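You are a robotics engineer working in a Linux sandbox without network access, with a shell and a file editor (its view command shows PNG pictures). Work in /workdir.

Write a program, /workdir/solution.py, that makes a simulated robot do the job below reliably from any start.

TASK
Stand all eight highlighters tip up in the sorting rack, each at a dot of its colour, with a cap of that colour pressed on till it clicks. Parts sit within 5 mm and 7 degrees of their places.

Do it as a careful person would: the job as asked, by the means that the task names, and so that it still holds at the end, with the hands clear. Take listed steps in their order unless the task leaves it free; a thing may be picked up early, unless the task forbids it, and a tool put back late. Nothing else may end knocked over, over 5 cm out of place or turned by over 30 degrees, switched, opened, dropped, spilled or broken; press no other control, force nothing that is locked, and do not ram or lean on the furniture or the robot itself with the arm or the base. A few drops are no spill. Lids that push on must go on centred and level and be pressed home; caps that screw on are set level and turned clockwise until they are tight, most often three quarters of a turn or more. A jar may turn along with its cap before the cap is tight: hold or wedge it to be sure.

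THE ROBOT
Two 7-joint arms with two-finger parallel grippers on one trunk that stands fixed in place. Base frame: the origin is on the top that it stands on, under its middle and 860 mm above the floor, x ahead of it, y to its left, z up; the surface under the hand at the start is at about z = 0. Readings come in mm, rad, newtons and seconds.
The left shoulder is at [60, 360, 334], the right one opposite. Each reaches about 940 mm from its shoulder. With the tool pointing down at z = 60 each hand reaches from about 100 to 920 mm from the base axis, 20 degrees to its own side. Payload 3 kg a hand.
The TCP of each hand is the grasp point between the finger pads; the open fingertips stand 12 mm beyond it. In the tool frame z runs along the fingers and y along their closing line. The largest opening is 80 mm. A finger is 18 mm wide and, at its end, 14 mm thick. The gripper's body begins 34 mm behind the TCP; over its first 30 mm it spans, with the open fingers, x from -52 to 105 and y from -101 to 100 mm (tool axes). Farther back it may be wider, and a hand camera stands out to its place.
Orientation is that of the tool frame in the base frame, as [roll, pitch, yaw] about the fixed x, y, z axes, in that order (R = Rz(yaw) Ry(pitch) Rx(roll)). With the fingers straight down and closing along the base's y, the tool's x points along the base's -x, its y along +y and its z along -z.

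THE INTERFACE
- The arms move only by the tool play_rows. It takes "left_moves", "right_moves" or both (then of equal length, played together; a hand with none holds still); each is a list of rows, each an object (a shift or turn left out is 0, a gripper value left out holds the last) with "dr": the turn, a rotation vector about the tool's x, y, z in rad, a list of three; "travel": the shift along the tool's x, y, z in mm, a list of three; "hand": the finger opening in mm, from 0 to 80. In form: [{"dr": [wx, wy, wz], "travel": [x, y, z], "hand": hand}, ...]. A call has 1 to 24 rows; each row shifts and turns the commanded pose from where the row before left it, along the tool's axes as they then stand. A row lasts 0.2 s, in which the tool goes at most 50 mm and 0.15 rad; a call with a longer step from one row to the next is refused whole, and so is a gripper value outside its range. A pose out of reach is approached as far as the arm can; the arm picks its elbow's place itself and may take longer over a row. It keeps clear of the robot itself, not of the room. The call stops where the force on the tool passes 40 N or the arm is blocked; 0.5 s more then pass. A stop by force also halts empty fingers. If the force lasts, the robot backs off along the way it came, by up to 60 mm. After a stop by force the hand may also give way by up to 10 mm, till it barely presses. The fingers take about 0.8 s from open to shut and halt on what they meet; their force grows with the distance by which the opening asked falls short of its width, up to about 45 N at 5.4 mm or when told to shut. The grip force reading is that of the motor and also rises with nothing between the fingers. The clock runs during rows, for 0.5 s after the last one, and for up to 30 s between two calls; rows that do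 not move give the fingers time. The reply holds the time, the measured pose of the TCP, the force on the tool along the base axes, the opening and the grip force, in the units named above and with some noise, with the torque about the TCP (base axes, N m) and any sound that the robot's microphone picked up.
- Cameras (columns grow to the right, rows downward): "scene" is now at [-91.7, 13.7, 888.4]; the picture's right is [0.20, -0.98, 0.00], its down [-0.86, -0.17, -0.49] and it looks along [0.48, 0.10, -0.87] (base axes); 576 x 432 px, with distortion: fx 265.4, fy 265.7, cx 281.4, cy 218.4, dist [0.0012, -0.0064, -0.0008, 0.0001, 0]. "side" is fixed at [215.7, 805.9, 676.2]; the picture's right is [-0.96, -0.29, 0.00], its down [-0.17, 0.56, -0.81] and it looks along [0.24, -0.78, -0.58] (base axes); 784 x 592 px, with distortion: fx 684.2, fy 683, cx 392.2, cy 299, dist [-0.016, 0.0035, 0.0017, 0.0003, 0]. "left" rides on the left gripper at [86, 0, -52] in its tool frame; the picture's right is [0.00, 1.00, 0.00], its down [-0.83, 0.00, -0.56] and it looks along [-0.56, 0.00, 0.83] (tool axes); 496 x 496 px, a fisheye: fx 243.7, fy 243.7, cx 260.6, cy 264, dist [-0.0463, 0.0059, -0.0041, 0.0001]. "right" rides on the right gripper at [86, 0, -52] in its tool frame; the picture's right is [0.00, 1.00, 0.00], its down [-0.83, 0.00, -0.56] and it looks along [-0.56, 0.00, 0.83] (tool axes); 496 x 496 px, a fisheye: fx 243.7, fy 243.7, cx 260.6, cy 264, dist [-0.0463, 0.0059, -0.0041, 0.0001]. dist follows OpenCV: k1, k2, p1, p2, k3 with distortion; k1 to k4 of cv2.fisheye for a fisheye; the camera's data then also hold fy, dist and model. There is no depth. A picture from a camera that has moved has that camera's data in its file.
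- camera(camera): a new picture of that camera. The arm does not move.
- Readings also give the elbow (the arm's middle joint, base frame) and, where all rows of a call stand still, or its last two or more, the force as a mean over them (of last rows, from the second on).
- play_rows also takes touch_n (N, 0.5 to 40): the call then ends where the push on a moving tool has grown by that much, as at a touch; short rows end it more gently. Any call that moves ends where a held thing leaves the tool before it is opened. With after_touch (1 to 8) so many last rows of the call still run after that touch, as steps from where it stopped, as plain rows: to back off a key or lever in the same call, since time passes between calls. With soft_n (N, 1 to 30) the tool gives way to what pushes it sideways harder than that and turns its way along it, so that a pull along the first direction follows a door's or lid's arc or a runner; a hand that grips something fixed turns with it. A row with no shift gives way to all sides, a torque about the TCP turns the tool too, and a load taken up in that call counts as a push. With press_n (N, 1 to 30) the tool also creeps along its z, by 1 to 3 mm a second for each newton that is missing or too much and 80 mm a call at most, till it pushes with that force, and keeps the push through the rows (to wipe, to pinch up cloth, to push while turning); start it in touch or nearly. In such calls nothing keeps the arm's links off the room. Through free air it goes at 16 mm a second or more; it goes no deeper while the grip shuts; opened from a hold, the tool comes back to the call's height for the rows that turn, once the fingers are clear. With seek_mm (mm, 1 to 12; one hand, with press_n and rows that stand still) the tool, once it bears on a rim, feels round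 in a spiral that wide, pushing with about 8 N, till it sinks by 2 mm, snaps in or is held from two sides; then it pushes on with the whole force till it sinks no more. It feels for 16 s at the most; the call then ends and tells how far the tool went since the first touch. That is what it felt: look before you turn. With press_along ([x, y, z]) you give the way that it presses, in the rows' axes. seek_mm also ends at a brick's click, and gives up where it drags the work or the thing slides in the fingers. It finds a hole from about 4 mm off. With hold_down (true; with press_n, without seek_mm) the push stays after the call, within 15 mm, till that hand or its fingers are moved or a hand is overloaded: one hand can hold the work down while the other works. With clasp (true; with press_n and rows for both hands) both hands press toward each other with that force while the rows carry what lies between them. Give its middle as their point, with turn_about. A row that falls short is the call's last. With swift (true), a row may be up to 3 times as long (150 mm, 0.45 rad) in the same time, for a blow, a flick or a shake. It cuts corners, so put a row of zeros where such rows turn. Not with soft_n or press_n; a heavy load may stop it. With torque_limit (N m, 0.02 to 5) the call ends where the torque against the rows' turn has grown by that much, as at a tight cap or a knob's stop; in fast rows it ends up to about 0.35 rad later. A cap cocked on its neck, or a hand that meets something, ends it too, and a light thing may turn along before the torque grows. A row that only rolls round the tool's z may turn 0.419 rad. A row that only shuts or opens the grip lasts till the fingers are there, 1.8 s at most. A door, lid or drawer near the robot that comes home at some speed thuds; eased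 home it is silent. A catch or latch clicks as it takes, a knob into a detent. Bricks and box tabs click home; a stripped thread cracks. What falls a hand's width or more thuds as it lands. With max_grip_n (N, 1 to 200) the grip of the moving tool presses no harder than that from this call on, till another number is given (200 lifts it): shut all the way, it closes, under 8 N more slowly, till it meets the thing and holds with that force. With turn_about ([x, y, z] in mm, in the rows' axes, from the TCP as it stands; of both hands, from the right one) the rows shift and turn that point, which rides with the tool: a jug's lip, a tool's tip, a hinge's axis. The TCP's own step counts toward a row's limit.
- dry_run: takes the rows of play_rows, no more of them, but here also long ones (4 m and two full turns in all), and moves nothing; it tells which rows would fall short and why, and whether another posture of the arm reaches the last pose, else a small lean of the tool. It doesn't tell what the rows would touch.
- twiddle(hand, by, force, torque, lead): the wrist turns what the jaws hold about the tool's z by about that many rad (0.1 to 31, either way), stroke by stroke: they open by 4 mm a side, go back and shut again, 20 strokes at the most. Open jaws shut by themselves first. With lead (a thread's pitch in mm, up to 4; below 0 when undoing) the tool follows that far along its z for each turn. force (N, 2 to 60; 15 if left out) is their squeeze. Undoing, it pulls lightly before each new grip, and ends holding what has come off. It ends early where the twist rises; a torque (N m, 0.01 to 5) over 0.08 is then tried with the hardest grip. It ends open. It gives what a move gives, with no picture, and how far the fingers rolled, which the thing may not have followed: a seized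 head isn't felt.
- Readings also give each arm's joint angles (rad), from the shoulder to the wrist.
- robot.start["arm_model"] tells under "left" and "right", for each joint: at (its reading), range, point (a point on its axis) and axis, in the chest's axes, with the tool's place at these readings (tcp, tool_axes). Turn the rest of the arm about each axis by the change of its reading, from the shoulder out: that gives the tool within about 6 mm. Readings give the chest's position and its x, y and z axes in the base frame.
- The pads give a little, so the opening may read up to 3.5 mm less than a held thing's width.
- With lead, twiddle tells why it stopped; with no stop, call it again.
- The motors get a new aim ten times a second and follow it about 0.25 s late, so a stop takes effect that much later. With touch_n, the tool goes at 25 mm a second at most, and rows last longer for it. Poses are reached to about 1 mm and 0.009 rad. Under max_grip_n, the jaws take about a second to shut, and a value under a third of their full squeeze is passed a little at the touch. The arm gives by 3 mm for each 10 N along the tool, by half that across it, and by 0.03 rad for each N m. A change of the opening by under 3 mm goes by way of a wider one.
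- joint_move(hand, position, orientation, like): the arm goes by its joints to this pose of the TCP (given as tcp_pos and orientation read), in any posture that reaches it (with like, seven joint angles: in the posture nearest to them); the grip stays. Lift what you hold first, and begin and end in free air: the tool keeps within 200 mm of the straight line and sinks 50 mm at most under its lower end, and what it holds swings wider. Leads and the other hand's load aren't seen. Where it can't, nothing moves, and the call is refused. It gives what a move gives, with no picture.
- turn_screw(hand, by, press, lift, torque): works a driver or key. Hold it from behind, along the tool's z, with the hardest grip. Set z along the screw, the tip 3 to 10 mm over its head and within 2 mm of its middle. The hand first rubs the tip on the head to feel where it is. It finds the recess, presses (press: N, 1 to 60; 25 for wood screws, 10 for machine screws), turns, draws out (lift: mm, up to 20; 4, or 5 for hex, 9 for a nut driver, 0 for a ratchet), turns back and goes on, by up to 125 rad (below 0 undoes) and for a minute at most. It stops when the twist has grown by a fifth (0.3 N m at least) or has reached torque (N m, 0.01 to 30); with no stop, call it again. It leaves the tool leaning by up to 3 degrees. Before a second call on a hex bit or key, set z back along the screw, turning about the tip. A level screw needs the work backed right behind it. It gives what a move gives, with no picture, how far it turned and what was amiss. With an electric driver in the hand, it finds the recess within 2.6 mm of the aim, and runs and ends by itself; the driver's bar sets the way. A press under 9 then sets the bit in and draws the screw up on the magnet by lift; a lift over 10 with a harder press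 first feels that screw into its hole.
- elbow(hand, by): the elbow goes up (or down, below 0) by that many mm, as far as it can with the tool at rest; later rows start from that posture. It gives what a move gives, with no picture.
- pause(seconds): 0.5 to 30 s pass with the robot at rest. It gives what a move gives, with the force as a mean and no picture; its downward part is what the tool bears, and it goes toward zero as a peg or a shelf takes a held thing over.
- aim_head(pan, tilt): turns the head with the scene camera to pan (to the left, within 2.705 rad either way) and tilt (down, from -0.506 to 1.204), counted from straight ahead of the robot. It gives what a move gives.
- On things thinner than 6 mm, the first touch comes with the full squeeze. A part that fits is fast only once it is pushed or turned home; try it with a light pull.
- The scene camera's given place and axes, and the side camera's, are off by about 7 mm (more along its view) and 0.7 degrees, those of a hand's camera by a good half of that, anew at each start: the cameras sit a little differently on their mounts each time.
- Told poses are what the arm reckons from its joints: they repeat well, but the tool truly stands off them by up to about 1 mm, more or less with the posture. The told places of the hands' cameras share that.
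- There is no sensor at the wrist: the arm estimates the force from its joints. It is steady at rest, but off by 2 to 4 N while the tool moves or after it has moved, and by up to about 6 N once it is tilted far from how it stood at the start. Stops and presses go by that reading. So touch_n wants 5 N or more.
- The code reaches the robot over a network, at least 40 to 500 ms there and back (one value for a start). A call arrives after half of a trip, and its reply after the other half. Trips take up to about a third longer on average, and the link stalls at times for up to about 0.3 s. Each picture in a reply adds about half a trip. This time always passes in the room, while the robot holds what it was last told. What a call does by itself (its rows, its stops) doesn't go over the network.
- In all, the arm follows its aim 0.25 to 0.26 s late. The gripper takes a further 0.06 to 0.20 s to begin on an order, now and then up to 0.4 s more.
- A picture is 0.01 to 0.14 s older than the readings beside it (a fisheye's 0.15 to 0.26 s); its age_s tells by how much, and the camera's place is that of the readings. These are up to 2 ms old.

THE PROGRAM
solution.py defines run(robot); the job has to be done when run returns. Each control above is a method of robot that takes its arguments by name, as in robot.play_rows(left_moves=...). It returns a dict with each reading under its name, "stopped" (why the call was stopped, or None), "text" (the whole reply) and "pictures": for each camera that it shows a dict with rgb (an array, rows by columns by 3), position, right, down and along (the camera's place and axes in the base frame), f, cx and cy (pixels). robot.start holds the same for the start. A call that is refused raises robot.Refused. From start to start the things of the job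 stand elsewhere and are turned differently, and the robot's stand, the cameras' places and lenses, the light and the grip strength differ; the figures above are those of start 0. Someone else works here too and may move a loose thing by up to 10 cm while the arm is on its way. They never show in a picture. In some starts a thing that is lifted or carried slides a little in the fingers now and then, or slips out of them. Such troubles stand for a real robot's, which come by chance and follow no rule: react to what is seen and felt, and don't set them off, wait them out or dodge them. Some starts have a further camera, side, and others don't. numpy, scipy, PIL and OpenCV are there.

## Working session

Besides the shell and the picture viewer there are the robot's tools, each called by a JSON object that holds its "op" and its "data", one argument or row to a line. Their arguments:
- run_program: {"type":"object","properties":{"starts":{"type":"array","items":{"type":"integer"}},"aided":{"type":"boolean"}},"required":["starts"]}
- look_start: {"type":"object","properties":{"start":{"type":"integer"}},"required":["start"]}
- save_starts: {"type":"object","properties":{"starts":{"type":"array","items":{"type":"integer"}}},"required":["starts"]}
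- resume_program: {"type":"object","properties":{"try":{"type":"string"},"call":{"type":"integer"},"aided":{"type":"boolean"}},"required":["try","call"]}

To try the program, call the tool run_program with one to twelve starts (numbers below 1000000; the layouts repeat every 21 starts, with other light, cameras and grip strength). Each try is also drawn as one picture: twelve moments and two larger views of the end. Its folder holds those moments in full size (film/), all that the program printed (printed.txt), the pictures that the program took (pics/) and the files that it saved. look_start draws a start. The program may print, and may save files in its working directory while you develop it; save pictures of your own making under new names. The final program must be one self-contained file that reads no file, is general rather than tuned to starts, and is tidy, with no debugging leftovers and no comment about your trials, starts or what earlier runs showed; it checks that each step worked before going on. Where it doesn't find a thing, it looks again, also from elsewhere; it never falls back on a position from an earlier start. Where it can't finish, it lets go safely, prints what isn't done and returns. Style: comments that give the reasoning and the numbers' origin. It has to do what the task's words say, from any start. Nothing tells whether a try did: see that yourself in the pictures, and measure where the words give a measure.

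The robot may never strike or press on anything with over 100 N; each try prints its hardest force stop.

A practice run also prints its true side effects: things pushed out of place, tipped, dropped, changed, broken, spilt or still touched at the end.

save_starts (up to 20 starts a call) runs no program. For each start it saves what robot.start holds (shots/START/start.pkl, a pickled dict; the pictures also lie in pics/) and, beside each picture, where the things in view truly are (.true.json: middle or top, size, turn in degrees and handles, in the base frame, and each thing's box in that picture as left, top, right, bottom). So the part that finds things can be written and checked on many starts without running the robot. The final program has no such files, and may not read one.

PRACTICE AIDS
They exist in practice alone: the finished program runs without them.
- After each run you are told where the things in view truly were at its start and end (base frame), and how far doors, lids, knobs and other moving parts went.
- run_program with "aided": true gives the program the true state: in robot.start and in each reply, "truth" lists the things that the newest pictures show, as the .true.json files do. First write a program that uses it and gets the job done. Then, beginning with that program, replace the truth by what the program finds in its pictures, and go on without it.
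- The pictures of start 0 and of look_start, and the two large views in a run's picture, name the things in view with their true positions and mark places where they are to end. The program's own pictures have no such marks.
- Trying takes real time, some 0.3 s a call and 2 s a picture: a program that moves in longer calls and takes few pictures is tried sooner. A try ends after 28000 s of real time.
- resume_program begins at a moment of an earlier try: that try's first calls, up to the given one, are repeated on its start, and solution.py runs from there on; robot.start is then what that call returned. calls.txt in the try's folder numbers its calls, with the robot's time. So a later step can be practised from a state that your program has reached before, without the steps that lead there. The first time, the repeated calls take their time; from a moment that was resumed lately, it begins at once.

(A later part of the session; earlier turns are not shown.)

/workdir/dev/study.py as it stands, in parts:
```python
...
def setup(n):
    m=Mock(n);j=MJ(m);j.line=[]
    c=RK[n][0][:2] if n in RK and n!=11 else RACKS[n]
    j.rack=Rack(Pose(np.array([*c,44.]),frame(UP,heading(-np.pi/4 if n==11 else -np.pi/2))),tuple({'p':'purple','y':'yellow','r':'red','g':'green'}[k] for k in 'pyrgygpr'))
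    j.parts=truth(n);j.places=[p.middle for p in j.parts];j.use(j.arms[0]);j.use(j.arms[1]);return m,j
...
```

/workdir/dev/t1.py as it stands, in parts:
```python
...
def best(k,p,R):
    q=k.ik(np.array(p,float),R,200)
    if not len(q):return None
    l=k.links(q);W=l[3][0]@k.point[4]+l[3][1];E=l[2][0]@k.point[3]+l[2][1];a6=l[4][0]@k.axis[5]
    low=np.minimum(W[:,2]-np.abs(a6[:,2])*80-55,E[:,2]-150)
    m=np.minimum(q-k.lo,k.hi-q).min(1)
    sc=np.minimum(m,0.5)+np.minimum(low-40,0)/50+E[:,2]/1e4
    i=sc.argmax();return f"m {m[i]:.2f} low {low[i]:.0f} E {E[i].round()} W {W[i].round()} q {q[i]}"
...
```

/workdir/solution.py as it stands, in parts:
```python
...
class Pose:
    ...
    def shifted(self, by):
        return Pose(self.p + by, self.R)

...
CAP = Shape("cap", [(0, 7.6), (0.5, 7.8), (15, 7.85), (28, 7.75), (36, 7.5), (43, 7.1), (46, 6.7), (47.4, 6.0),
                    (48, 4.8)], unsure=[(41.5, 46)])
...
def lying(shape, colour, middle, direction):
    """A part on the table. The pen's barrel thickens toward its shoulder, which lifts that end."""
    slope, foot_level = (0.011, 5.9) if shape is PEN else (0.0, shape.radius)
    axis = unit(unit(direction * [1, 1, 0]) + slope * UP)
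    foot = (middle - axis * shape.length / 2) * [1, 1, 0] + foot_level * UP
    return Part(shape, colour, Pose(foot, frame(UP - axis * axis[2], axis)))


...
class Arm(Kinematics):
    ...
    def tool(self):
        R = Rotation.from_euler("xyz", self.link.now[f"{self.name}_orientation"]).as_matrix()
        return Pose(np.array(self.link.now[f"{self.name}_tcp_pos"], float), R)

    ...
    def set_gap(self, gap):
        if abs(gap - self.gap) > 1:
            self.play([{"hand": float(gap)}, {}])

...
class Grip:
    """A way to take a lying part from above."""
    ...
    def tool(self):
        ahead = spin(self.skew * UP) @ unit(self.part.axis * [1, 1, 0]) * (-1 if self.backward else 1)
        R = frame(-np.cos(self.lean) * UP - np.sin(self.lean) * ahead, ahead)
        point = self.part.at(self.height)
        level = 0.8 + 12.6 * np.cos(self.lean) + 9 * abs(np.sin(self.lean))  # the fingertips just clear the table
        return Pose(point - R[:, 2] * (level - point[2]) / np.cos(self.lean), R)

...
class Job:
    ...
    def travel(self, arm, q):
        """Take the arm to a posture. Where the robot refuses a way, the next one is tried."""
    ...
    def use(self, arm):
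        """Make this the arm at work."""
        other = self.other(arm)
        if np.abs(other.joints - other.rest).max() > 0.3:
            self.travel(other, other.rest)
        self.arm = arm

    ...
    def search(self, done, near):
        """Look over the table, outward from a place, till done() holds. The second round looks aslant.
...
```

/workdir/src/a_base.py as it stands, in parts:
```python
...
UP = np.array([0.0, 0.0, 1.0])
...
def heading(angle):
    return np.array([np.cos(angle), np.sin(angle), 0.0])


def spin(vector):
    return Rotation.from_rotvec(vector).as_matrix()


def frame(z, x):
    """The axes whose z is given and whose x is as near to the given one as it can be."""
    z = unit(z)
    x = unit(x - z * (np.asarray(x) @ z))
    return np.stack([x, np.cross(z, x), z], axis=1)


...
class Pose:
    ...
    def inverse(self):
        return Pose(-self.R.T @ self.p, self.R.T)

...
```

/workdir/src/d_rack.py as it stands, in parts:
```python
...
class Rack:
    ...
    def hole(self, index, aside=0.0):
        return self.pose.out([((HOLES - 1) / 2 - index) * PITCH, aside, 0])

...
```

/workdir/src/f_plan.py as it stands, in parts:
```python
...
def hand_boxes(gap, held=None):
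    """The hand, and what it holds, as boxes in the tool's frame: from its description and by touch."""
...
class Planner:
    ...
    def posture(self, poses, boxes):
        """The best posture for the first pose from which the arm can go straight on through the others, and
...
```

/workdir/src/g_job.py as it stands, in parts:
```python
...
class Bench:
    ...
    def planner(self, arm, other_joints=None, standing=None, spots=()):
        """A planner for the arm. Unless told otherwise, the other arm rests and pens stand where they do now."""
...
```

```bash
cd /workdir && cat dev/z_debug.py && cat dev/study.py && cat dev/replay.py dev/calls.py dev/common.py && ls runs
```

```text
# ======== development wrapper ========
import pickle, os, time, traceback
LOG = []
class Spy:
    def __init__(s, robot):
        s.r = robot; s.start = robot.start; s.Refused = robot.Refused; s.n = 0; s.truth = robot.start.get('truth'); s.last = robot.start
    def __getattr__(s, name):
        def f(**k):
            s.n += 1
            try: r = getattr(s.r, name)(**k)
            except s.Refused as e:
                print('  REFUSED', s.n, name, str(e)[:150]); LOG.append(dict(n=s.n, name=name, args=k, refused=str(e))); raise
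            d = {a: b for a, b in r.items() if a != 'pictures'}
            if r.get('pictures'):
                d['pics'] = {c: {a: b for a, b in p.items() if a != 'rgb'} for c, p in r['pictures'].items()}
                d['rgb'] = {c: cv2.imencode('.png', np.ascontiguousarray(p['rgb']))[1].tobytes() for c, p in r['pictures'].items()} if KEEP_RGB else None
                s.truth = r.get('truth')
            else: s.last = r
            LOG.append(dict(n=s.n, name=name, args=k, reply=d))
            if r.get('heard') and r['heard'] != 'snap': print('  heard', s.n, r['heard'])
            return r
        return f
KEEP_RGB = False
def plain(o):
    if isinstance(o, Pose): return ('Pose', o.p, o.R)
    if isinstance(o, Shape): return ('Shape', o.name)
    if isinstance(o, Part): return ('Part', plain(o.shape), o.colour, plain(o.pose), o.grain)
    if isinstance(o, Rack): return ('Rack', plain(o.pose), o.colours)
    if isinstance(o, (list, set)): return [plain(x) for x in o]
    if isinstance(o, tuple): return ('T',) + tuple(plain(x) for x in o)
    return o
def unplain(o):
    if isinstance(o, list): return [unplain(x) for x in o]
    if isinstance(o, tuple):
        if o[0] == 'Pose': return Pose(o[1], o[2])
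        if o[0] == 'Shape': return PEN if o[1] == 'pen' else CAP
        if o[0] == 'Part': return Part(unplain(o[1]), o[2], unplain(o[3]), o[4])
        if o[0] == 'Rack': return Rack(unplain(o[1]), o[2])
        return tuple(unplain(x) for x in o[1:])
    return o
def snap(j): return dict({k: plain(getattr(j, k)) for k in ('rack', 'parts', 'places', 'placed', 'held')}, arm=j.arm.name, mounts=[plain(a.mount) for a in j.arms], rests=[a.rest for a in j.arms])
def r1(v): return np.round(np.asarray(v, float), 1).tolist()
def wrap(cls, name, before=None, after=None):
    old = getattr(cls, name)
    def new(self, *a, **k):
        b = before(self, *a, **k) if before else None
        out = old(self, *a, **k)
        if after: after(self, out, b, *a, **k)
        return out
    setattr(cls, name, new)
def mark(name):
    def f(j, *a, **k):
        LOG.append(dict(n=SPY.n, name='@' + name, state=snap(j), args=[plain(x) for x in a if isinstance(x, (int, Shape, Part))]))
        return j.held, j.rack
    return f
def near_truth(p):
    if not SPY.truth: return ''
    c = min((np.array(t['centre']) for t in SPY.truth if ('cap' in t['name']) == (p.shape is CAP)), key=lambda c: np.linalg.norm(c - p.middle), default=None)
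    return '' if c is None else f'err{r1((p.middle - c) @ p.pose.R)}'
def T(): return f'[{SPY.n} {SPY.last["clock"]:.0f}s]'
wrap(Job, 'calibrate', None, lambda j, o, b, arm: print(T(), 'cal', arm.name, r1(arm.mount.p), r1(np.degrees(Rotation.from_matrix(CAMERA_AXES.T @ arm.mount.R).as_rotvec())), 'rack', r1(j.rack.pose.p), r1(np.degrees(np.arctan2(*j.rack.along[1::-1])))))
wrap(Job, 'prepare', None, lambda j, o, b: print(T(), 'prepared', len(j.parts), 'parts'))
def pick_before(j, arm, g, q):
    mark('pick')(j); print(T(), 'pick', g.part, arm.name, r1(g.part.middle[:2]), f'h{g.height} l{g.lean} g{g.gap:.0f} k{g.skew} b{int(g.backward)}')
wrap(Job, 'pick', pick_before)
wrap(Job, 'fill', mark('fill')); wrap(Job, 'place', mark('place')); wrap(Job, 'note', mark('note'))
wrap(Job, 'lay_down', lambda j, h: (mark('lay_down')(j), print(T(), 'lay down', j.held)))
def held_after(j, o, b, view):
    h = j.held; w = h.carried(view.tool); sh = fit(view, w, (.01,) * 3 + (1e-4,) * 2, 0)[1]
    print(f'   held d{r1((h.pose.p - b[0].pose.p) @ h.pose.R)} a{np.degrees(angle_between(h.axis, b[0].axis)):.1f} sh{sh:.2f} gap{j.arm.gap}', near_truth(w))
wrap(Job, 'measure_held', mark('measure_held'), held_after)
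wrap(Job, 'sight_rack', mark('sight_rack'), lambda j, o, b, view, hole: print('   rack', r1((j.rack.pose.p - b[1].pose.p)[:2]), len(j.rack.match(view)[0])))
wrap(Job, 'sight_standing', mark('sight_standing'), lambda j, o, b, view, hole, shape: print('   standing', shape.name, r1(o.at(shape.length) - j.rack.hole(hole) * [1, 1, 0]), f'sh{fit(view, o, (.01,) * 3 + (1e-4,) * 2, 0, lambda p: p[..., 2] < 48)[1]:.2f}', near_truth(o)))
def foot_after(j, o, b):
    f = j.held.carried(j.arm.tool).pose.p; h = min((j.rack.hole(i) for i in range(8)), key=lambda h: np.linalg.norm((h - f)[:2]))
    key = SPY.n
    if getattr(j, '_k', None) != key: print('   foot', r1(f - h * [1, 1, 0]), 'F', SPY.last[j.arm.name + '_contact_force'], SPY.last.get('heard', ''), (SPY.last['stopped'] or '')[:60])
    j._k = key
wrap(Job, 'foot_level', None, foot_after)
wrap(Job, 'let_go', lambda j: foot_after(j, 0, 0))
_run = run
def run(robot):
    global SPY
    SPY = Spy(robot)
    if RESUME:
        old = pickle.load(open(f'/workdir/{RESUME[0]}/log.pkl', 'rb'))
        SPY.start = dict(old[0]['reply'], **{k: v for k, v in robot.start.items() if k != 'pictures'}); SPY.start['pictures'] = old[0]['reply']['pics']; SPY.n = RESUME[1]
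        st = [e for e in old if 'state' in e and e['n'] == RESUME[1]][0]['state']
        def prepare(j):
            for k in ('rack', 'parts', 'places', 'placed', 'held'): setattr(j, k, unplain(st[k]))
            for a, m, r in zip(j.arms, st['mounts'], st['rests']): a.mount, a.rest = unplain(m), r
            j.arm = [a for a in j.arms if a.name == st['arm']][0]
        Job.prepare = prepare
    d = {a: b for a, b in SPY.start.items() if a != 'pictures'}; d['pics'] = {c: {a: b for a, b in p.items() if a != 'rgb'} for c, p in SPY.start['pictures'].items()}
    LOG.append(dict(n=0, name='start', reply=d))
    try: _run(SPY)
    except KeyboardInterrupt: print('stopped early')
    except Exception: traceback.print_exc(); print(traceback.format_exc()[-1500:])
    finally: pickle.dump(LOG, open('log.pkl', 'wb'))
_fill = Job.fill
def fill(j, hole, shape):
    if (hole, shape) in j.placed: return True
    if hole >= LAST: raise KeyboardInterrupt
    return _fill(j, hole, shape)
Job.fill = fill
from common import *
load_src(globals())
np.set_printoptions(suppress=True,precision=2,linewidth=170)
def truth(n):
    T=json.load(open(f'shots/{n}/pics/000_scene.true.json'));T=T if isinstance(T,list) else T['things'];out=[]
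    for i,t in enumerate(T):
        d=heading(np.radians(t['yaw']-(0 if i in(0,2,4) else 90)))
        out.append(lying(PEN if i<8 else CAP,['purple','yellow','red','green','yellow','green','purple','red'][i%8],np.array(t['centre'])+(1.9*np.cross(UP,d) if i>=8 else 0),d))
    return out
RACKS={1:(480,-100),11:(518,-120),12:(480,-150),13:(430,-100),18:(480,-150),20:(480,-100)}
RK=pickle.load(open('dev/racks.pkl','rb'))
class Mock:
    class Refused(Exception): pass
    def __init__(s,n): s.start=pickle.load(open(f'shots/{n}/start.pkl','rb'));s.now=dict(s.start);s.K={h:Kinematics(s.start,h) for h in('left','right')};s.jm=0;s.now['heard']='snap'
    def set(s,h,q):
        p,R,_=s.K[h].forward(np.array([q]));s.now[h+'_joint angles']=list(q);s.now[h+'_tcp_pos']=p[0];s.now[h+'_orientation']=Rotation.from_matrix(R[0]).as_euler('xyz');return s.now
    def joint_move(s,hand,position,orientation,like): s.jm+=1;return s.set(hand,like)
    def play_rows(s,**k):
        h='left' if 'left_moves' in k else 'right';T=Pose(np.array(s.now[h+'_tcp_pos']),Rotation.from_euler('xyz',s.now[h+'_orientation']).as_matrix());moved=False
        for r in k[h+'_moves']:
            T=T@Pose(np.array(r.get('travel',[0,0,0.])),spin(r.get('dr',[0,0,0.])));moved|='travel' in r
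            if 'hand' in r: s.now[h+'_finger_gap']=max(r['hand'],14)
        if moved:
            q=s.K[h].postures(T);s.set(h,q[np.linalg.norm(q-s.now[h+'_joint angles'],axis=1).argmin()])
        return s.now
Arm.look=lambda s:'view'
class MJ(Job):
    def note(s,v): pass
    def measure_held(s,v): pass
    def sight_rack(s,v,h): pass
    def sight_lying(s,p): return p
    def sight_hole(s,v,h): return Part(PEN,'',Pose(s.rack.hole(h)*[1,1,0]+8*UP,frame(-s.rack.along,UP))) if s.done[h] else None
    def search(s,near=None): pass
    def inspect(s,holes): return [s.done[h] for h in holes]
    def pick(s,arm,g,q):
        cr=s.crowding(g);s.line.append(f"{g.part.colour[0]}{g.part.shape.name[0]}{arm.name[0].upper()}"+(f" cr{cr:.0f}" if cr>1.5 else '')+(f" l{g.lean}" if g.lean not in(.17,.3,.08) else '')+(f" k{g.skew}" if g.skew else '')+(' B' if g.backward else ''));Job.pick(s,arm,g,q)
    def lay_down(s,h=None): s.line[-1]+=' RELAY';Job.lay_down(s,h)
def setup(n):
    m=Mock(n);j=MJ(m);j.line=[]
    c=RK[n][0][:2] if n in RK and n!=11 else RACKS[n]
    j.rack=Rack(Pose(np.array([*c,44.]),frame(UP,heading(-np.pi/4 if n==11 else -np.pi/2))),tuple({'p':'purple','y':'yellow','r':'red','g':'green'}[k] for k in 'pyrgygpr'))
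    j.parts=truth(n);j.places=[p.middle for p in j.parts];j.use(j.arms[0]);j.use(j.arms[1]);return m,j
if __name__=='__main__':
  for n in eval(sys.argv[1]):
    m,j=setup(n);t0=time.time()
    look=''.join('x' if j.look_at(l,HIGH) is None else '.' for l in j.lookouts)
    for hole in range(8): j.fill(hole)
    across = np.arctan2(*j.rack.along[1::-1]) + np.array([0.5, -0.5]) * np.pi
    look+=' '+''.join('x' if j.look_at(j.rack.hole(h)+50*UP,250,.95,across+t) is None else '.' for h in(0,3.5,7) for t in(0,.6,-.6))
    j.finish()
    print(n,sum(j.done),look,f'{time.time()-t0:.0f}s jm{m.jm}','|'.join(j.line),flush=True)
from common import *
load_src(globals())
np.set_printoptions(suppress=True,precision=2,linewidth=170)
src=open('/workdir/dev/z_debug.py').read();exec(src[src.index('def plain'):src.index('def snap')])
class Run:
    def __init__(s,name):
        s.dir=name if name.startswith('runs') else glob.glob(f'/workdir/runs/{name}*')[0];s.log=pickle.load(open(s.dir+'/log.pkl','rb'))
        s.cams=[e for e in s.log if e['name']=='camera'];s.files=sorted((f for f in glob.glob(s.dir+'/pics/*.png') if not f.split('/')[-1].startswith('000_')),key=lambda f:int(f.split('/')[-1].split('_')[0]))
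    def now(s,n): return [e['reply'] for e in s.log if e['n']<=n and 'reply' in e and e['name']!='camera'][-1]
    def state(s,n):
        c=[e for e in s.log if 'state' in e];a=[e for e in c if e['n']>=n];st=(a[0] if a else c[-1])['state']
        return {k:(unplain(v) if k not in('rests','arm') else v) for k,v in st.items()}
    def view(s,n):
        i=[e['n'] for e in s.cams].index(n);e=s.cams[i];h=e['args']['camera'];r=s.now(n);pic=dict(e['reply']['pics'][h],rgb=cv2.imread(s.files[i])[...,::-1])
        T=Pose(np.array(r[h+'_tcp_pos']),Rotation.from_euler('xyz',r[h+'_orientation']).as_matrix())
        v=View(pic,T,s.state(n)['mounts'][h=='left'],r[h+'_finger_gap']);v.raw=np.ascontiguousarray(pic['rgb']);v.truth=e['reply'].get('truth');v.hand=h;return v
    def marks(s,name): return [e['n'] for e in s.log if e['name']=='@'+name]
def draw(v,parts,k=1,sl=np.s_[0:496,0:496],gain=1.2):
    im=np.clip(cv2.resize(v.raw[sl],None,fx=k,fy=k,interpolation=cv2.INTER_CUBIC)*float(gain),0,255).astype('u1')
    P=lambda q:tuple(((q-[sl[1].start,sl[0].start]+.5)*k).astype(int).tolist())
    for p in parts:
        pts,px,n=outline(v,p);seen=v.shows(p.pose.out(pts));off=edge_offsets(v,p.colour,px,n,3)
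        for q,s,o in zip(px,seen,off): cv2.circle(im,P(q),int(k>2),(0,255,255) if s and abs(o)<1 else (255,0,0) if s else (0,0,255),-1)
    return im,P
def sheet(ims,nc,f='view/a.png'):
    ims=list(ims)
    while len(ims)%nc: ims.append(np.zeros_like(ims[0]))
    cv2.imwrite('/workdir/'+f,np.vstack([np.hstack(ims[i:i+nc]) for i in range(0,len(ims),nc)])[...,::-1])
if __name__=='__main__':
    R=Run(sys.argv[1]);ns=eval(sys.argv[2]);k=float(sys.argv[3]);ims=[]
    sl=eval(sys.argv[5]) if len(sys.argv)>5 else np.s_[0:496,0:496]
    for n in ns:
        n=min((e['n'] for e in R.cams),key=lambda m:abs(m-n));v=R.view(n);st=R.state(n+.5)
        im,P=draw(v,[st['held'].carried(v.tool)] if st['held'] else [],k,sl)
        for c,p,px in dots_in(v): cv2.drawMarker(im,P(px),(0,0,0),0,5)
        cv2.putText(im,str(n),(3,18),0,.6,(255,255,0),1);ims.append(im)
    sheet(ims,int(sys.argv[4]))
import sys,pickle,glob,numpy as np
d=glob.glob(f'/workdir/runs/{sys.argv[1]}*')[0];log=pickle.load(open(d+'/log.pkl','rb'))
a,b=int(sys.argv[2]),int(sys.argv[3])
for e in log:
    if a<=e['n']<=b and not e['name'].startswith('@'):
        k=e.get('args',{});h=k.get('hand') or k.get('camera') or ('left' if 'left_moves' in k else 'right' if 'right_moves' in k else None)
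        if e['name'] in('pause','camera'): continue
        if 'refused' in e: print(e['n'],e['name'],h,'REFUSED',np.round(k['position']),np.round(k['like'],2));continue
        r=e['reply'];x=''
        if e['name']=='joint_move': x=f"aim {np.round(k['position'])} like {np.round(k['like'],2)}"
        if e['name']=='play_rows': x=f"{len(k[h+'_moves'])} rows "+str({a:b for a,b in k.items() if 'moves' not in a and a!='press_along'})
        print(e['n'],e['name'],h,r['clock'],x,'->',r[h+'_tcp_pos'],r[h+'_joint angles'],r[h+'_finger_gap'],r[h+'_contact_force'],r['stopped'],r.get('heard',''))
        if len(sys.argv)>4: print('    ',r['text'][:int(sys.argv[4])])
import sys,pickle,glob,json,time
sys.path.insert(0,'/workdir/dev')
def load_src(g,upto='z'):
    for f in sorted(glob.glob('/workdir/src/*.py')):
        if f.split('/')[-1][0]<=upto: exec(compile(open(f).read(),f,'exec'),g)
003_start0
004_start0
005_start0
006_start0
007_start0
008_start0
009_start0
010_start0
011_start0
012_start11
012_start6
013_start0
```

```bash
cd /workdir && cat > dev/t21.py <<'E'
from study import *
for n in (0,1,11,13):
    m,j=setup(n);j.done=[2]*8
    across = np.arctan2(*j.rack.along[1::-1]) + np.array([0.5, -0.5]) * np.pi
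    for tilt in (-0.95,-0.8):
      s=''
      for h in (0,3.5,7):
        for a in across:
          for t in (0,.5,-.5):
            target=j.rack.hole(h)+50*UP;best=[]
            for arm in j.arms:
                gaze = arm.mount @ Pose(np.zeros(3), spin([0.3, 0, 0]));yaw=a+t
                along = -np.cos(tilt) * UP - np.sin(tilt) * heading(yaw)
                eye = Pose(target - 250 * along, frame(along, np.cross(UP, heading(yaw))))
                best.append(j.planner(arm,spots=[target]).posture([eye @ gaze.inverse()], hand_boxes(80))[1])
            s+=f'{min(best):4.1f}'
          s+=' /'
        s+='|'
      print(n,tilt,s)
E
python dev/t21.py; cat dev/t20.py; ls runs/013_start0; cat runs/013_start0/printed.txt | head -40
```

```text
0 -0.95  inf inf 0.5 / inf inf inf /| 0.8 1.2 0.4 / 0.9 0.8 inf /| 0.7 1.1 0.9 / 0.8 0.6 0.5 /|
0 -0.8  inf inf 0.5 / inf inf inf /| 0.6 1.6 0.3 / 0.5 0.6 1.0 /| 0.3 0.8 0.5 / 0.6 0.5 0.4 /|
1 -0.95  1.1 inf 0.4 / inf 0.9 inf /| 0.6 1.0 0.5 / 0.7 0.7 0.8 /| 0.8 1.0 1.2 / 0.9 0.5 0.6 /|
1 -0.8  0.6 2.4 0.4 / inf 0.6 inf /| 0.6 1.3 0.4 / 0.5 0.6 0.4 /| 0.4 0.6 0.7 / 0.6 0.4 0.5 /|
11 -0.95  1.2 inf 1.0 / inf 0.7 inf /| 1.4 0.8 1.2 / 0.7 0.4 0.9 /| 1.1 1.4 1.2 / 0.4 0.3 0.6 /|
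11 -0.8  0.8 inf 0.9 / 2.4 0.7 inf /| 1.2 0.6 0.7 / 0.6 0.4 0.7 /| 1.6 1.1 0.5 / 0.3 0.3 0.5 /|
13 -0.95  1.3 inf 0.6 / inf 0.8 inf /| 0.7 1.3 0.8 / 0.6 0.6 0.8 /| 1.0 1.4 1.3 / 0.7 0.4 0.5 /|
13 -0.8  0.7 inf 0.4 / inf 0.7 inf /| 0.5 1.4 0.6 / 0.4 0.5 0.3 /| 0.7 0.6 0.8 / 0.5 0.4 0.4 /|
from study import *
for n in range(21):
    P=truth(n);foot=np.array([60,360,0.])
    print(n,' '.join(f"{p.colour[0]}{p.shape.name[0]}:{np.linalg.norm((p.middle-foot)[:2]):.0f}@{np.round(p.middle[:2]).astype(int).tolist()}/{np.degrees(np.arctan2(*p.axis[1::-1])):.0f}" for p in P if np.linalg.norm((p.middle-foot)[:2])<200 or np.linalg.norm(p.middle[:2])<150))
m,j=setup(13);part=j.parts[10];j.parts=[part]
for arm in j.arms:
    pl=j.planner(arm)
    for lean in (0,.3,-.3,.5,-.5):
        row=[]
        for b in(False,True):
            for k in(0,.5,-.5,.9,-.9):
                g=Grip(part,24,lean,40,b,k);r=box_room(*stacked([g.tool]),hand_boxes(40),pl.things)[0];c=pl.posture([g.hover,g.tool],hand_boxes(40))[1];c2=pl.posture([g.tool.shifted(50*UP),g.tool],hand_boxes(40))[1]
                row.append(f'{r:4.0f}/{c:.1f}/{c2:.1f}')
        print(arm.name,lean,' '.join(row))
m,j=setup(0);j.done=[2]*8
for h in(0,3.5,7):
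  for tilt in(.6,.75,.95):
    print(h,tilt,''.join('x' if j.look_at(j.rack.hole(h)+50*UP,250,tilt,[y]) is None else '.' for y in np.arange(16)*np.pi/8))
calls.txt
dry.pkl
film
film.png
pics
printed.txt
solution.py
{'stopped': None, 'text': "right hand would fall short: row 12, 13, 14, 15, 16, 17, 18, 19, 20, 21, 22, 23, 24 (row 12: the arm would meet the robot's body; short by 4.0 mm and 0.0 rad; no clear posture reaches the last pose from here)", 'right hand would fall short': "row 12, 13, 14, 15, 16, 17, 18, 19, 20, 21, 22, 23, 24 (row 12: the arm would meet the robot's body; short by 4.0 mm and 0.0 rad; no clear posture reaches the last pose from here)", 'truth': [{'name': 'highlighter', 'centre': [487.0, 38.0, 7.0], 'size': [14.0, 14.0, 129.0], 'yaw': -175.0, 'tilt': 90, 'foot_top_z': [-1.0, 14.0]}, {'name': 'highlighter', 'centre': [312.0, 146.0, 7.0], 'size': [14.0, 14.0, 129.0], 'yaw': -2.0, 'tilt': 90, 'foot_top_z': [-2.0, 15.0]}, {'name': 'highlighter', 'centre': [293.0, 36.0, 7.0], 'size': [14.0, 14.0, 129.0], 'yaw': -174.0, 'tilt': 90, 'foot_top_z': [-1.0, 14.0]}, {'name': 'highlighter', 'centre': [390.0, 210.0, 7.0], 'size': [14.0, 14.0, 129.0], 'yaw': -176.0, 'tilt': 90, 'foot_top_z': [-2.0, 15.0]}, {'name': 'highlighter', 'centre': [540.0, 240.0, 7.0], 'size': [14.0, 14.0, 129.0], 'yaw': 90.0, 'tilt': 90, 'foot_top_z': [-1.0, 14.0]}, {'name': 'highlighter', 'centre': [235.0, 185.0, 7.0], 'size': [14.0, 14.0, 129.0], 'yaw': 1.0, 'tilt': 90, 'foot_top_z': [-2.0, 15.0]}, {'name': 'highlighter', 'centre': [237.0, -102.0, 7.0], 'size': [14.0, 14.0, 129.0], 'yaw': -90.0, 'tilt': 90, 'foot_top_z': [-2.0, 15.0]}, {'name': 'highlighter', 'centre': [469.0, 170.0, 7.0], 'size': [14.0, 14.0, 129.0], 'yaw': 180.0, 'tilt': 90, 'foot_top_z': [-2.0, 15.0]}, {'name': 'highlighter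 cap', 'centre': [430.0, 114.0, 8.0], 'size': [16.0, 20.0, 48.0], 'yaw': -172.0, 'tilt': 90, 'foot_top_z': [0.0, 16.0]}, {'name': 'highlighter cap', 'centre': [205.0, -20.0, 8.0], 'size': [16.0, 20.0, 48.0], 'yaw': 1.0, 'tilt': 90, 'foot_top_z': [0.0, 16.0]}, {'name': 'highlighter cap', 'centre': [235.0, 292.0, 8.0], 'size': [16.0, 20.0, 48.0], 'yaw': -81.0, 'tilt': 90, 'foot_top_z': [0.0, 16.0]}, {'name': 'highlighter cap', 'centre': [356.0, 117.0, 8.0], 'size': [16.0, 20.0, 48.0], 'yaw': 7.0, 'tilt': 90, 'foot_top_z': [0.0, 16.0]}, {'name': 'highlighter cap', 'centre': [430.0, 220.0, 8.0], 'size': [16.0, 20.0, 48.0], 'yaw': -177.0, 'tilt': 90, 'foot_top_z': [0.0, 16.0]}, {'name': 'highlighter cap', 'centre': [492.0, 301.0, 8.0], 'size': [16.0, 20.0, 48.0], 'yaw': -176.0, 'tilt': 90, 'foot_top_z': [0.0, 16.0]}, {'name': 'highlighter cap', 'centre': [199.0, 169.0, 8.0], 'size': [16.0, 20.0, 48.0], 'yaw': 3.0, 'tilt': 90, 'foot_top_z': [0.0, 16.0]}, {'name': 'highlighter cap', 'centre': [430.0, 300.0, 8.0], 'size': [16.0, 20.0, 48.0], 'yaw': -177.0, 'tilt': 90, 'foot_top_z': [0.0, 16.0]}]}
{'stopped': None, 'text': 'right hand would fall short: row 15, 16, 17, 18, 19, 20, 21, 22, 23, 24 (row 15: the arm would meet the other arm; short by 11.0 mm and 0.0 rad; no clear posture reaches the last pose from here)', 'right hand would fall short': 'row 15, 16, 17, 18, 19, 20, 21, 22, 23, 24 (row 15: the arm would meet the other arm; short by 11.0 mm and 0.0 rad; no clear posture reaches the last pose from here)', 'truth': [{'name': 'highlighter', 'centre': [487.0, 38.0, 7.0], 'size': [14.0, 14.0, 129.0], 'yaw': -175.0, 'tilt': 90, 'foot_top_z': [-1.0, 14.0]}, {'name': 'highlighter', 'centre': [312.0, 146.0, 7.0], 'size': [14.0, 14.0, 129.0], 'yaw': -2.0, 'tilt': 90, 'foot_top_z':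 [-2.0, 15.0]}, {'name': 'highlighter', 'centre': [293.0, 36.0, 7.0], 'size': [14.0, 14.0, 129.0], 'yaw': -174.0, 'tilt': 90, 'foot_top_z': [-1.0, 14.0]}, {'name': 'highlighter', 'centre': [390.0, 210.0, 7.0], 'size': [14.0, 14.0, 129.0], 'yaw': -176.0, 'tilt': 90, 'foot_top_z': [-2.0, 15.0]}, {'name': 'highlighter', 'centre': [540.0, 240.0, 7.0], 'size': [14.0, 14.0, 129.0], 'yaw': 90.0, 'tilt': 90, 'foot_top_z': [-1.0, 14.0]}, {'name': 'highlighter', 'centre': [235.0, 185.0, 7.0], 'size': [14.0, 14.0, 129.0], 'yaw': 1.0, 'tilt': 90, 'foot_top_z': [-2.0, 15.0]}, {'name': 'highlighter', 'centre': [237.0, -102.0, 7.0], 'size': [14.0, 14.0, 129.0], 'yaw': -90.0, 'tilt': 90, 'foot_top_z': [-2.0, 15.0]}, {'name': 'highlighter', 'centre': [469.0, 170.0, 7.0], 'size': [14.0, 14.0, 129.0], 'yaw': 180.0, 'tilt': 90, 'foot_top_z': [-2.0, 15.0]}, {'name': 'highlighter cap', 'centre': [430.0, 114.0, 8.0], 'size': [16.0, 20.0, 48.0], 'yaw': -172.0, 'tilt': 90, 'foot_top_z': [0.0, 16.0]}, {'name': 'highlighter cap', 'centre': [205.0, -20.0, 8.0], 'size': [16.0, 20.0, 48.0], 'yaw': 1.0, 'tilt': 90, 'foot_top_z': [0.0, 16.0]}, {'name': 'highlighter cap', 'centre': [235.0, 292.0, 8.0], 'size': [16.0, 20.0, 48.0], 'yaw': -81.0, 'tilt': 90, 'foot_top_z': [0.0, 16.0]}, {'name': 'highlighter cap', 'centre': [356.0, 117.0, 8.0], 'size': [16.0, 20.0, 48.0], 'yaw': 7.0, 'tilt': 90, 'foot_top_z': [0.0, 16.0]}, {'name': 'highlighter cap', 'centre': [430.0, 220.0, 8.0], 'size': [16.0, 20.0, 48.0], 'yaw': -177.0, 'tilt': 90, 'foot_top_z': [0.0, 16.0]}, {'name': 'highlighter cap', 'centre': [492.0, 301.0, 8.0], 'size': [16.0, 20.0, 48.0], 'yaw': -176.0, 'tilt': 90, 'foot_top_z': [0.0, 16.0]}, {'name': 'highlighter cap', 'centre': [199.0, 169.0, 8.0], 'size': [16.0, 20.0, 48.0], 'yaw': 3.0, 'tilt':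 90, 'foot_top_z': [0.0, 16.0]}, {'name': 'highlighter cap', 'centre': [430.0, 300.0, 8.0], 'size': [16.0, 20.0, 48.0], 'yaw': -177.0, 'tilt': 90, 'foot_top_z': [0.0, 16.0]}]}
left 0.9 0.0 no posture
left 0.9 1.5707963267948966 no posture
left 0.9 3.141592653589793 no posture
left 0.9 4.71238898038469 no posture
```

```bash
cd /workdir && ls shots/13/pics && python - <<'E'
import cv2,numpy as np,glob
ims=[cv2.imread(f) for f in sorted(glob.glob('shots/13/pics/*.png'))]
print([i.shape for i in ims])
s=cv2.imread('shots/13/pics/000_scene.png');cv2.imwrite('view/a.png',cv2.resize(s,None,fx=2,fy=2,interpolation=cv2.INTER_CUBIC))
E
python dev/t20.py 2>&1 | head -34
```

```text
000_left.json
000_left.png
000_left.true.json
000_right.json
000_right.png
000_right.true.json
000_scene.json
000_scene.png
000_scene.true.json
000_side.json
000_side.png
000_side.true.json
[(496, 496, 3), (496, 496, 3), (432, 576, 3), (592, 784, 3)]
0 rc:189@[235, 290]/-171
1 gp:181@[215, 266]/-101 rc:196@[256, 356]/-180
2 gp:200@[226, 249]/-89 rc:200@[259, 344]/-177
3 
4 
5 rc:198@[258, 356]/165
6 gp:153@[170, 253]/-96 yc:379@[144, -10]/-84 pc:169@[213, 287]/-86
7 
8 
9 
10 gp:163@[177, 246]/-94 rc:187@[247, 363]/179 pc:179@[233, 313]/-87
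11 gp:446@[108, -83]/-44 rc:290@[120, 77]/-138 pc:396@[126, -31]/-42
12 rc:174@[191, 246]/-169
13 gp:154@[155, 239]/-97 rc:120@[179, 345]/-178 pc:191@[244, 307]/-84
14 gp:181@[218, 271]/-95
15 rc:193@[247, 311]/178
16 
17 rc:189@[236, 290]/-178
18 
19 
20 rc:173@[233, 351]/170
right 0  -94/inf/inf  -62/inf/inf  -91/inf/inf  -80/inf/inf  -55/inf/inf  -43/inf/inf  -47/inf/inf  -46/inf/inf  -80/inf/inf  -53/inf/inf
right 0.3 -112/inf/inf  -70/inf/inf  -97/inf/inf -103/inf/inf  -76/inf/inf  -21/inf/inf  -28/inf/inf  -25/inf/inf  -61/inf/inf  -34/inf/inf
right -0.3  -74/inf/inf  -57/inf/inf  -75/inf/inf  -61/inf/inf  -50/inf/inf  -66/inf/inf  -70/inf/inf  -68/inf/inf -103/inf/inf  -76/inf/inf
right 0.5 -118/inf/inf  -90/inf/inf -106/inf/inf -108/inf/inf  -96/inf/inf  -11/inf/inf  -26/inf/inf  -17/inf/inf  -49/inf/inf  -29/inf/inf
right -0.5  -53/inf/inf  -48/inf/inf  -56/inf/inf  -49/inf/inf  -43/inf/inf  -87/inf/inf  -90/inf/inf  -86/inf/inf -108/inf/inf  -96/inf/inf
left 0  -94/inf/inf  -62/inf/inf  -91/inf/inf  -80/inf/inf  -55/inf/inf  -43/inf/inf  -47/inf/inf  -46/inf/inf  -80/inf/inf  -53/inf/inf
left 0.3 -112/inf/inf  -70/inf/inf  -97/inf/inf -103/inf/inf  -76/inf/inf  -21/inf/inf  -28/inf/inf  -25/inf/inf  -61/inf/inf  -34/inf/inf
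left -0.3  -74/inf/inf  -57/inf/inf  -75/inf/inf  -61/inf/inf  -50/inf/inf  -66/inf/inf  -70/inf/inf  -68/inf/inf -103/inf/inf  -76/inf/inf
left 0.5 -118/inf/inf  -90/inf/inf -106/inf/inf -108/inf/inf  -96/inf/inf  -11/inf/inf  -26/inf/inf  -17/inf/inf  -49/inf/inf  -29/inf/inf
left -0.5  -53/inf/inf  -48/inf/inf  -56/inf/inf  -49/inf/inf  -43/inf/inf  -87/inf/inf  -90/inf/inf  -86/inf/inf -108/inf/inf  -96/inf/inf
0 0.6 xx......xxxxxxxx
0 0.75 xx..x...xxxxxxxx
0 0.95 xx.xxx..xxxxxxxx
```

View /workdir/view/a.png

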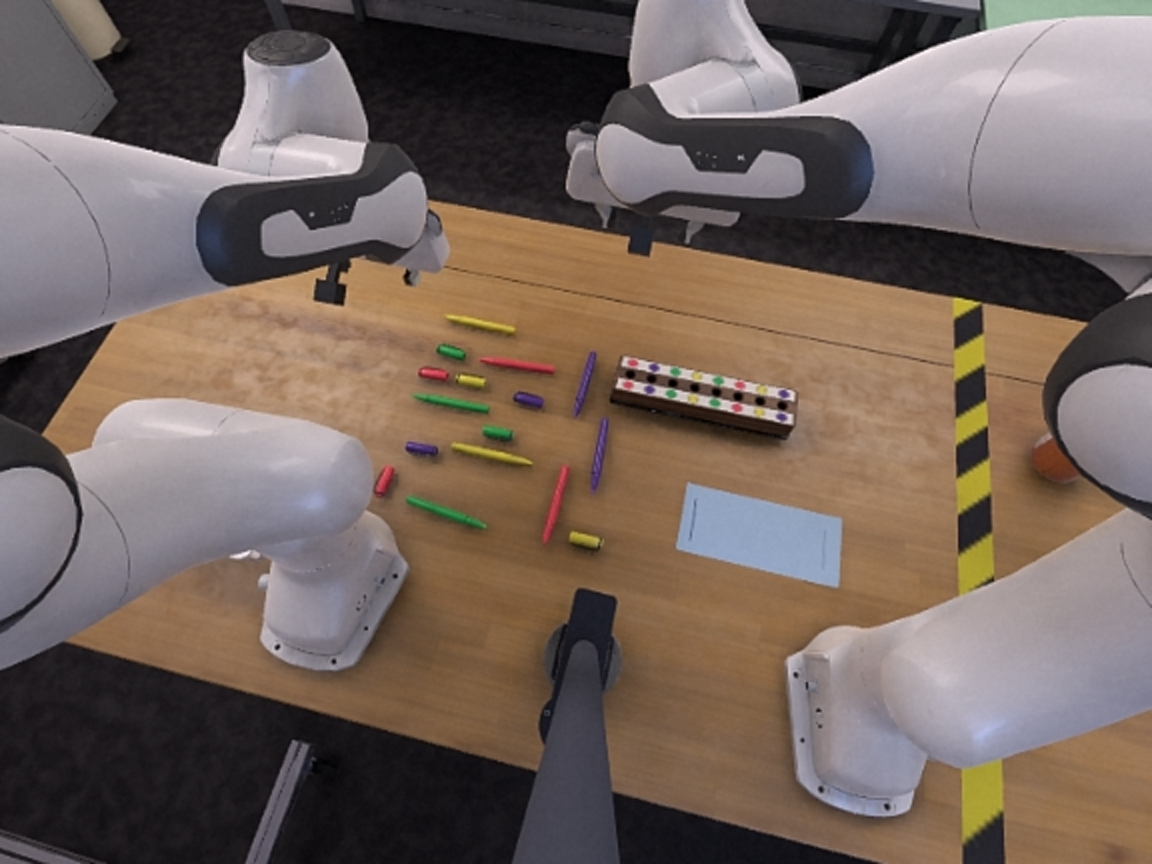

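```bash
cd /workdir && cat src/*.py > solution.py && cat >> solution.py <<'E'

def run(robot):
    j = Job(robot)
    j.use(j.arms[0]); j.use(j.arms[1])
    for arm in j.arms:
        for ang in (-0.1, -0.9):
          for lean in (0.0, 0.3, 0.55, 0.8):
            out = heading(ang)
            mid = np.array([60, 360, 0.]) + 120 * out
            part = lying(CAP, 'red', mid, -out)
            g = Grip(part, 24, lean, 34, True)
            pl = j.planner(arm, spots=[mid])
            for back in (70, 100, 130, 160):
                q, c = pl.posture([g.tool.shifted(back * out + 60 * UP)], hand_boxes(34))
                if np.isfinite(c): break
            else:
                print(arm.name, ang, lean, 'no posture'); continue
            try:
                j.use(arm); arm.set_gap(34); j.places.append(mid); j.travel(arm, q)
            except Trouble as t:
                print(arm.name, ang, lean, t); continue
            T = arm.tool
            a = g.tool.shifted(60 * out)
            rows = [{'travel': ((a.p - T.p) @ T.R).tolist()}] + [{'travel': (-4 * out @ T.R).tolist()}] * 23
            r = robot.dry_run(**{arm.name + '_moves': rows})
            t = r['text']
            import re
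            m = re.search(r'\(row (\d+): (.*)', t)
            print(arm.name, ang, lean, f'cost {c:.1f}', 'tcp r', round(np.linalg.norm(g.tool.p[:2] - [60, 360])), ('limit r=%d ' % (180 - 4 * (int(m.group(1)) - 1)) + m.group(2)[:130]) if m else t[:60])
E
```

```text
(no output)
```

{"op": "run_program", "data": {
  "starts": [13],
  "aided": true
}}

```text
start 13: the program ran to its end; ended at 83 s after 45 calls; force stops 0; side effects: none; picture: runs/014_start13/film.png
truly, at the start (base frame, mm): highlighter middle [416.0, 89.0, 7.0], turned 178.0 degrees; highlighter middle [261.0, 200.0, 7.0], turned 0.0 degrees; highlighter middle [204.0, 86.0, 7.0], turned 179.0 degrees; highlighter middle [332.0, 291.0, 7.0], turned -178.0 degrees; highlighter middle [490.0, 290.0, 7.0], turned 90.0 degrees; highlighter middle [155.0, 239.0, 7.0], turned -7.0 degrees; highlighter middle [298.0, 39.0, 7.0], turned -87.0 degrees; highlighter middle [426.0, 207.0, 7.0], turned -176.0 degrees; highlighter cap middle [368.0, 170.0, 8.0], turned -178.0 degrees; highlighter cap middle [160.0, 30.0, 8.0], turned 3.0 degrees; highlighter cap middle [179.0, 347.0, 8.0], turned -88.0 degrees; highlighter cap middle [296.0, 200.0, 8.0], turned 5.0 degrees; highlighter cap middle [380.0, 270.0, 8.0], turned -177.0 degrees; highlighter cap middle [425.0, 318.0, 8.0], turned 176.0 degrees; highlighter cap middle [242.0, 307.0, 8.0], turned 6.0 degrees; highlighter cap middle [377.0, 334.0, 8.0], turned -173.0 degrees
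truly, at the end (base frame, mm): highlighter middle [416.0, 89.0, 7.0], turned 178.0 degrees; highlighter middle [261.0, 200.0, 7.0], turned 0.0 degrees; highlighter middle [204.0, 86.0, 7.0], turned 179.0 degrees; highlighter middle [332.0, 291.0, 7.0], turned -178.0 degrees; highlighter middle [490.0, 290.0, 7.0], turned 90.0 degrees; highlighter middle [155.0, 239.0, 7.0], turned -7.0 degrees; highlighter middle [298.0, 39.0, 7.0], turned -87.0 degrees; highlighter middle [426.0, 207.0, 7.0], turned -176.0 degrees; highlighter cap middle [368.0, 170.0, 8.0], turned -178.0 degrees; highlighter cap middle [160.0, 30.0, 8.0], turned 3.0 degrees; highlighter cap middle [179.0, 347.0, 8.0], turned -88.0 degrees; highlighter cap middle [296.0, 200.0, 8.0], turned 5.0 degrees; highlighter cap middle [380.0, 270.0, 8.0], turned -177.0 degrees; highlighter cap middle [425.0, 318.0, 8.0], turned 176.0 degrees; highlighter cap middle [242.0, 307.0, 8.0], turned 6.0 degrees; highlighter cap middle [377.0, 334.0, 8.0], turned -173.0 degrees
right -0.1 0.0 cost 2.1 tcp r 120 limit r=152 the arm would meet the robot's body; short by 3.0 mm and 0.0 rad; no clear posture reaches the last pose from here)
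right -0.1 0.3 cost 1.2 tcp r 122 limit r=132 the arm would meet the robot's body; short by 4.0 mm and 0.0 rad; no clear posture reaches the last pose from here)
right -0.1 0.55 cost 1.1 tcp r 125 limit r=112 the arm would meet the robot's body; short by 6.0 mm and 0.0 rad; no clear posture reaches the last pose from here)
right -0.1 0.8 cost 1.2 tcp r 128 limit r=92 the arm would meet the robot's body; short by 6.0 mm and 0.0 rad; no clear posture reaches the last pose from here; it does with t
right -0.9 0.0 cost 1.3 tcp r 120 limit r=152 the arm would meet the robot's body; short by 6.0 mm and 0.0 rad; no clear posture reaches the last pose from here)
right -0.9 0.3 cost 0.5 tcp r 122 limit r=136 the arm would meet the robot's body; short by 3.0 mm and 0.0 rad; no clear posture reaches the last pose from here)
right -0.9 0.55 cost 0.6 tcp r 125 limit r=116 the arm would meet the robot's body; short by 5.0 mm and 0.0 rad; no clear posture reaches the last pose from here; it does with t
right -0.9 0.8 cost 0.6 tcp r 128 limit r=96 the arm would meet the robot's body; short by 6.0 mm and 0.0 rad; no clear posture reaches the last pose from here; it does with t
left -0.1 0.0 cost 1.8 tcp r 120 limit r=148 the arm would meet the robot's body; short by 7.0 mm and 0.0 rad; no clear posture reaches the last pose from here)
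left -0.1 0.3 no free way was found for the left arm
left -0.1 0.55 no free way was found for the left arm
left -0.1 0.8 cost 1.2 tcp r 128 limit r=96 the arm would meet the robot's body; short by 3.0 mm and 0.0 rad; no clear posture reaches the last pose from here; it does with t
left -0.9 0.0 cost 1.8 tcp r 120 limit r=152 the arm would meet the robot's body; short by 5.0 mm and 0.0 rad; no clear posture reaches the last pose from here)
left -0.9 0.3 no free way was found for the left arm
left -0.9 0.55 no free way was found for the left arm
left -0.9 0.8 cost 1.2 tcp r 128 limit r=96 the arm would meet the robot's body; short by 6.0 mm and 0.0 rad; no clear posture reaches the last pose from here; it does with t
```

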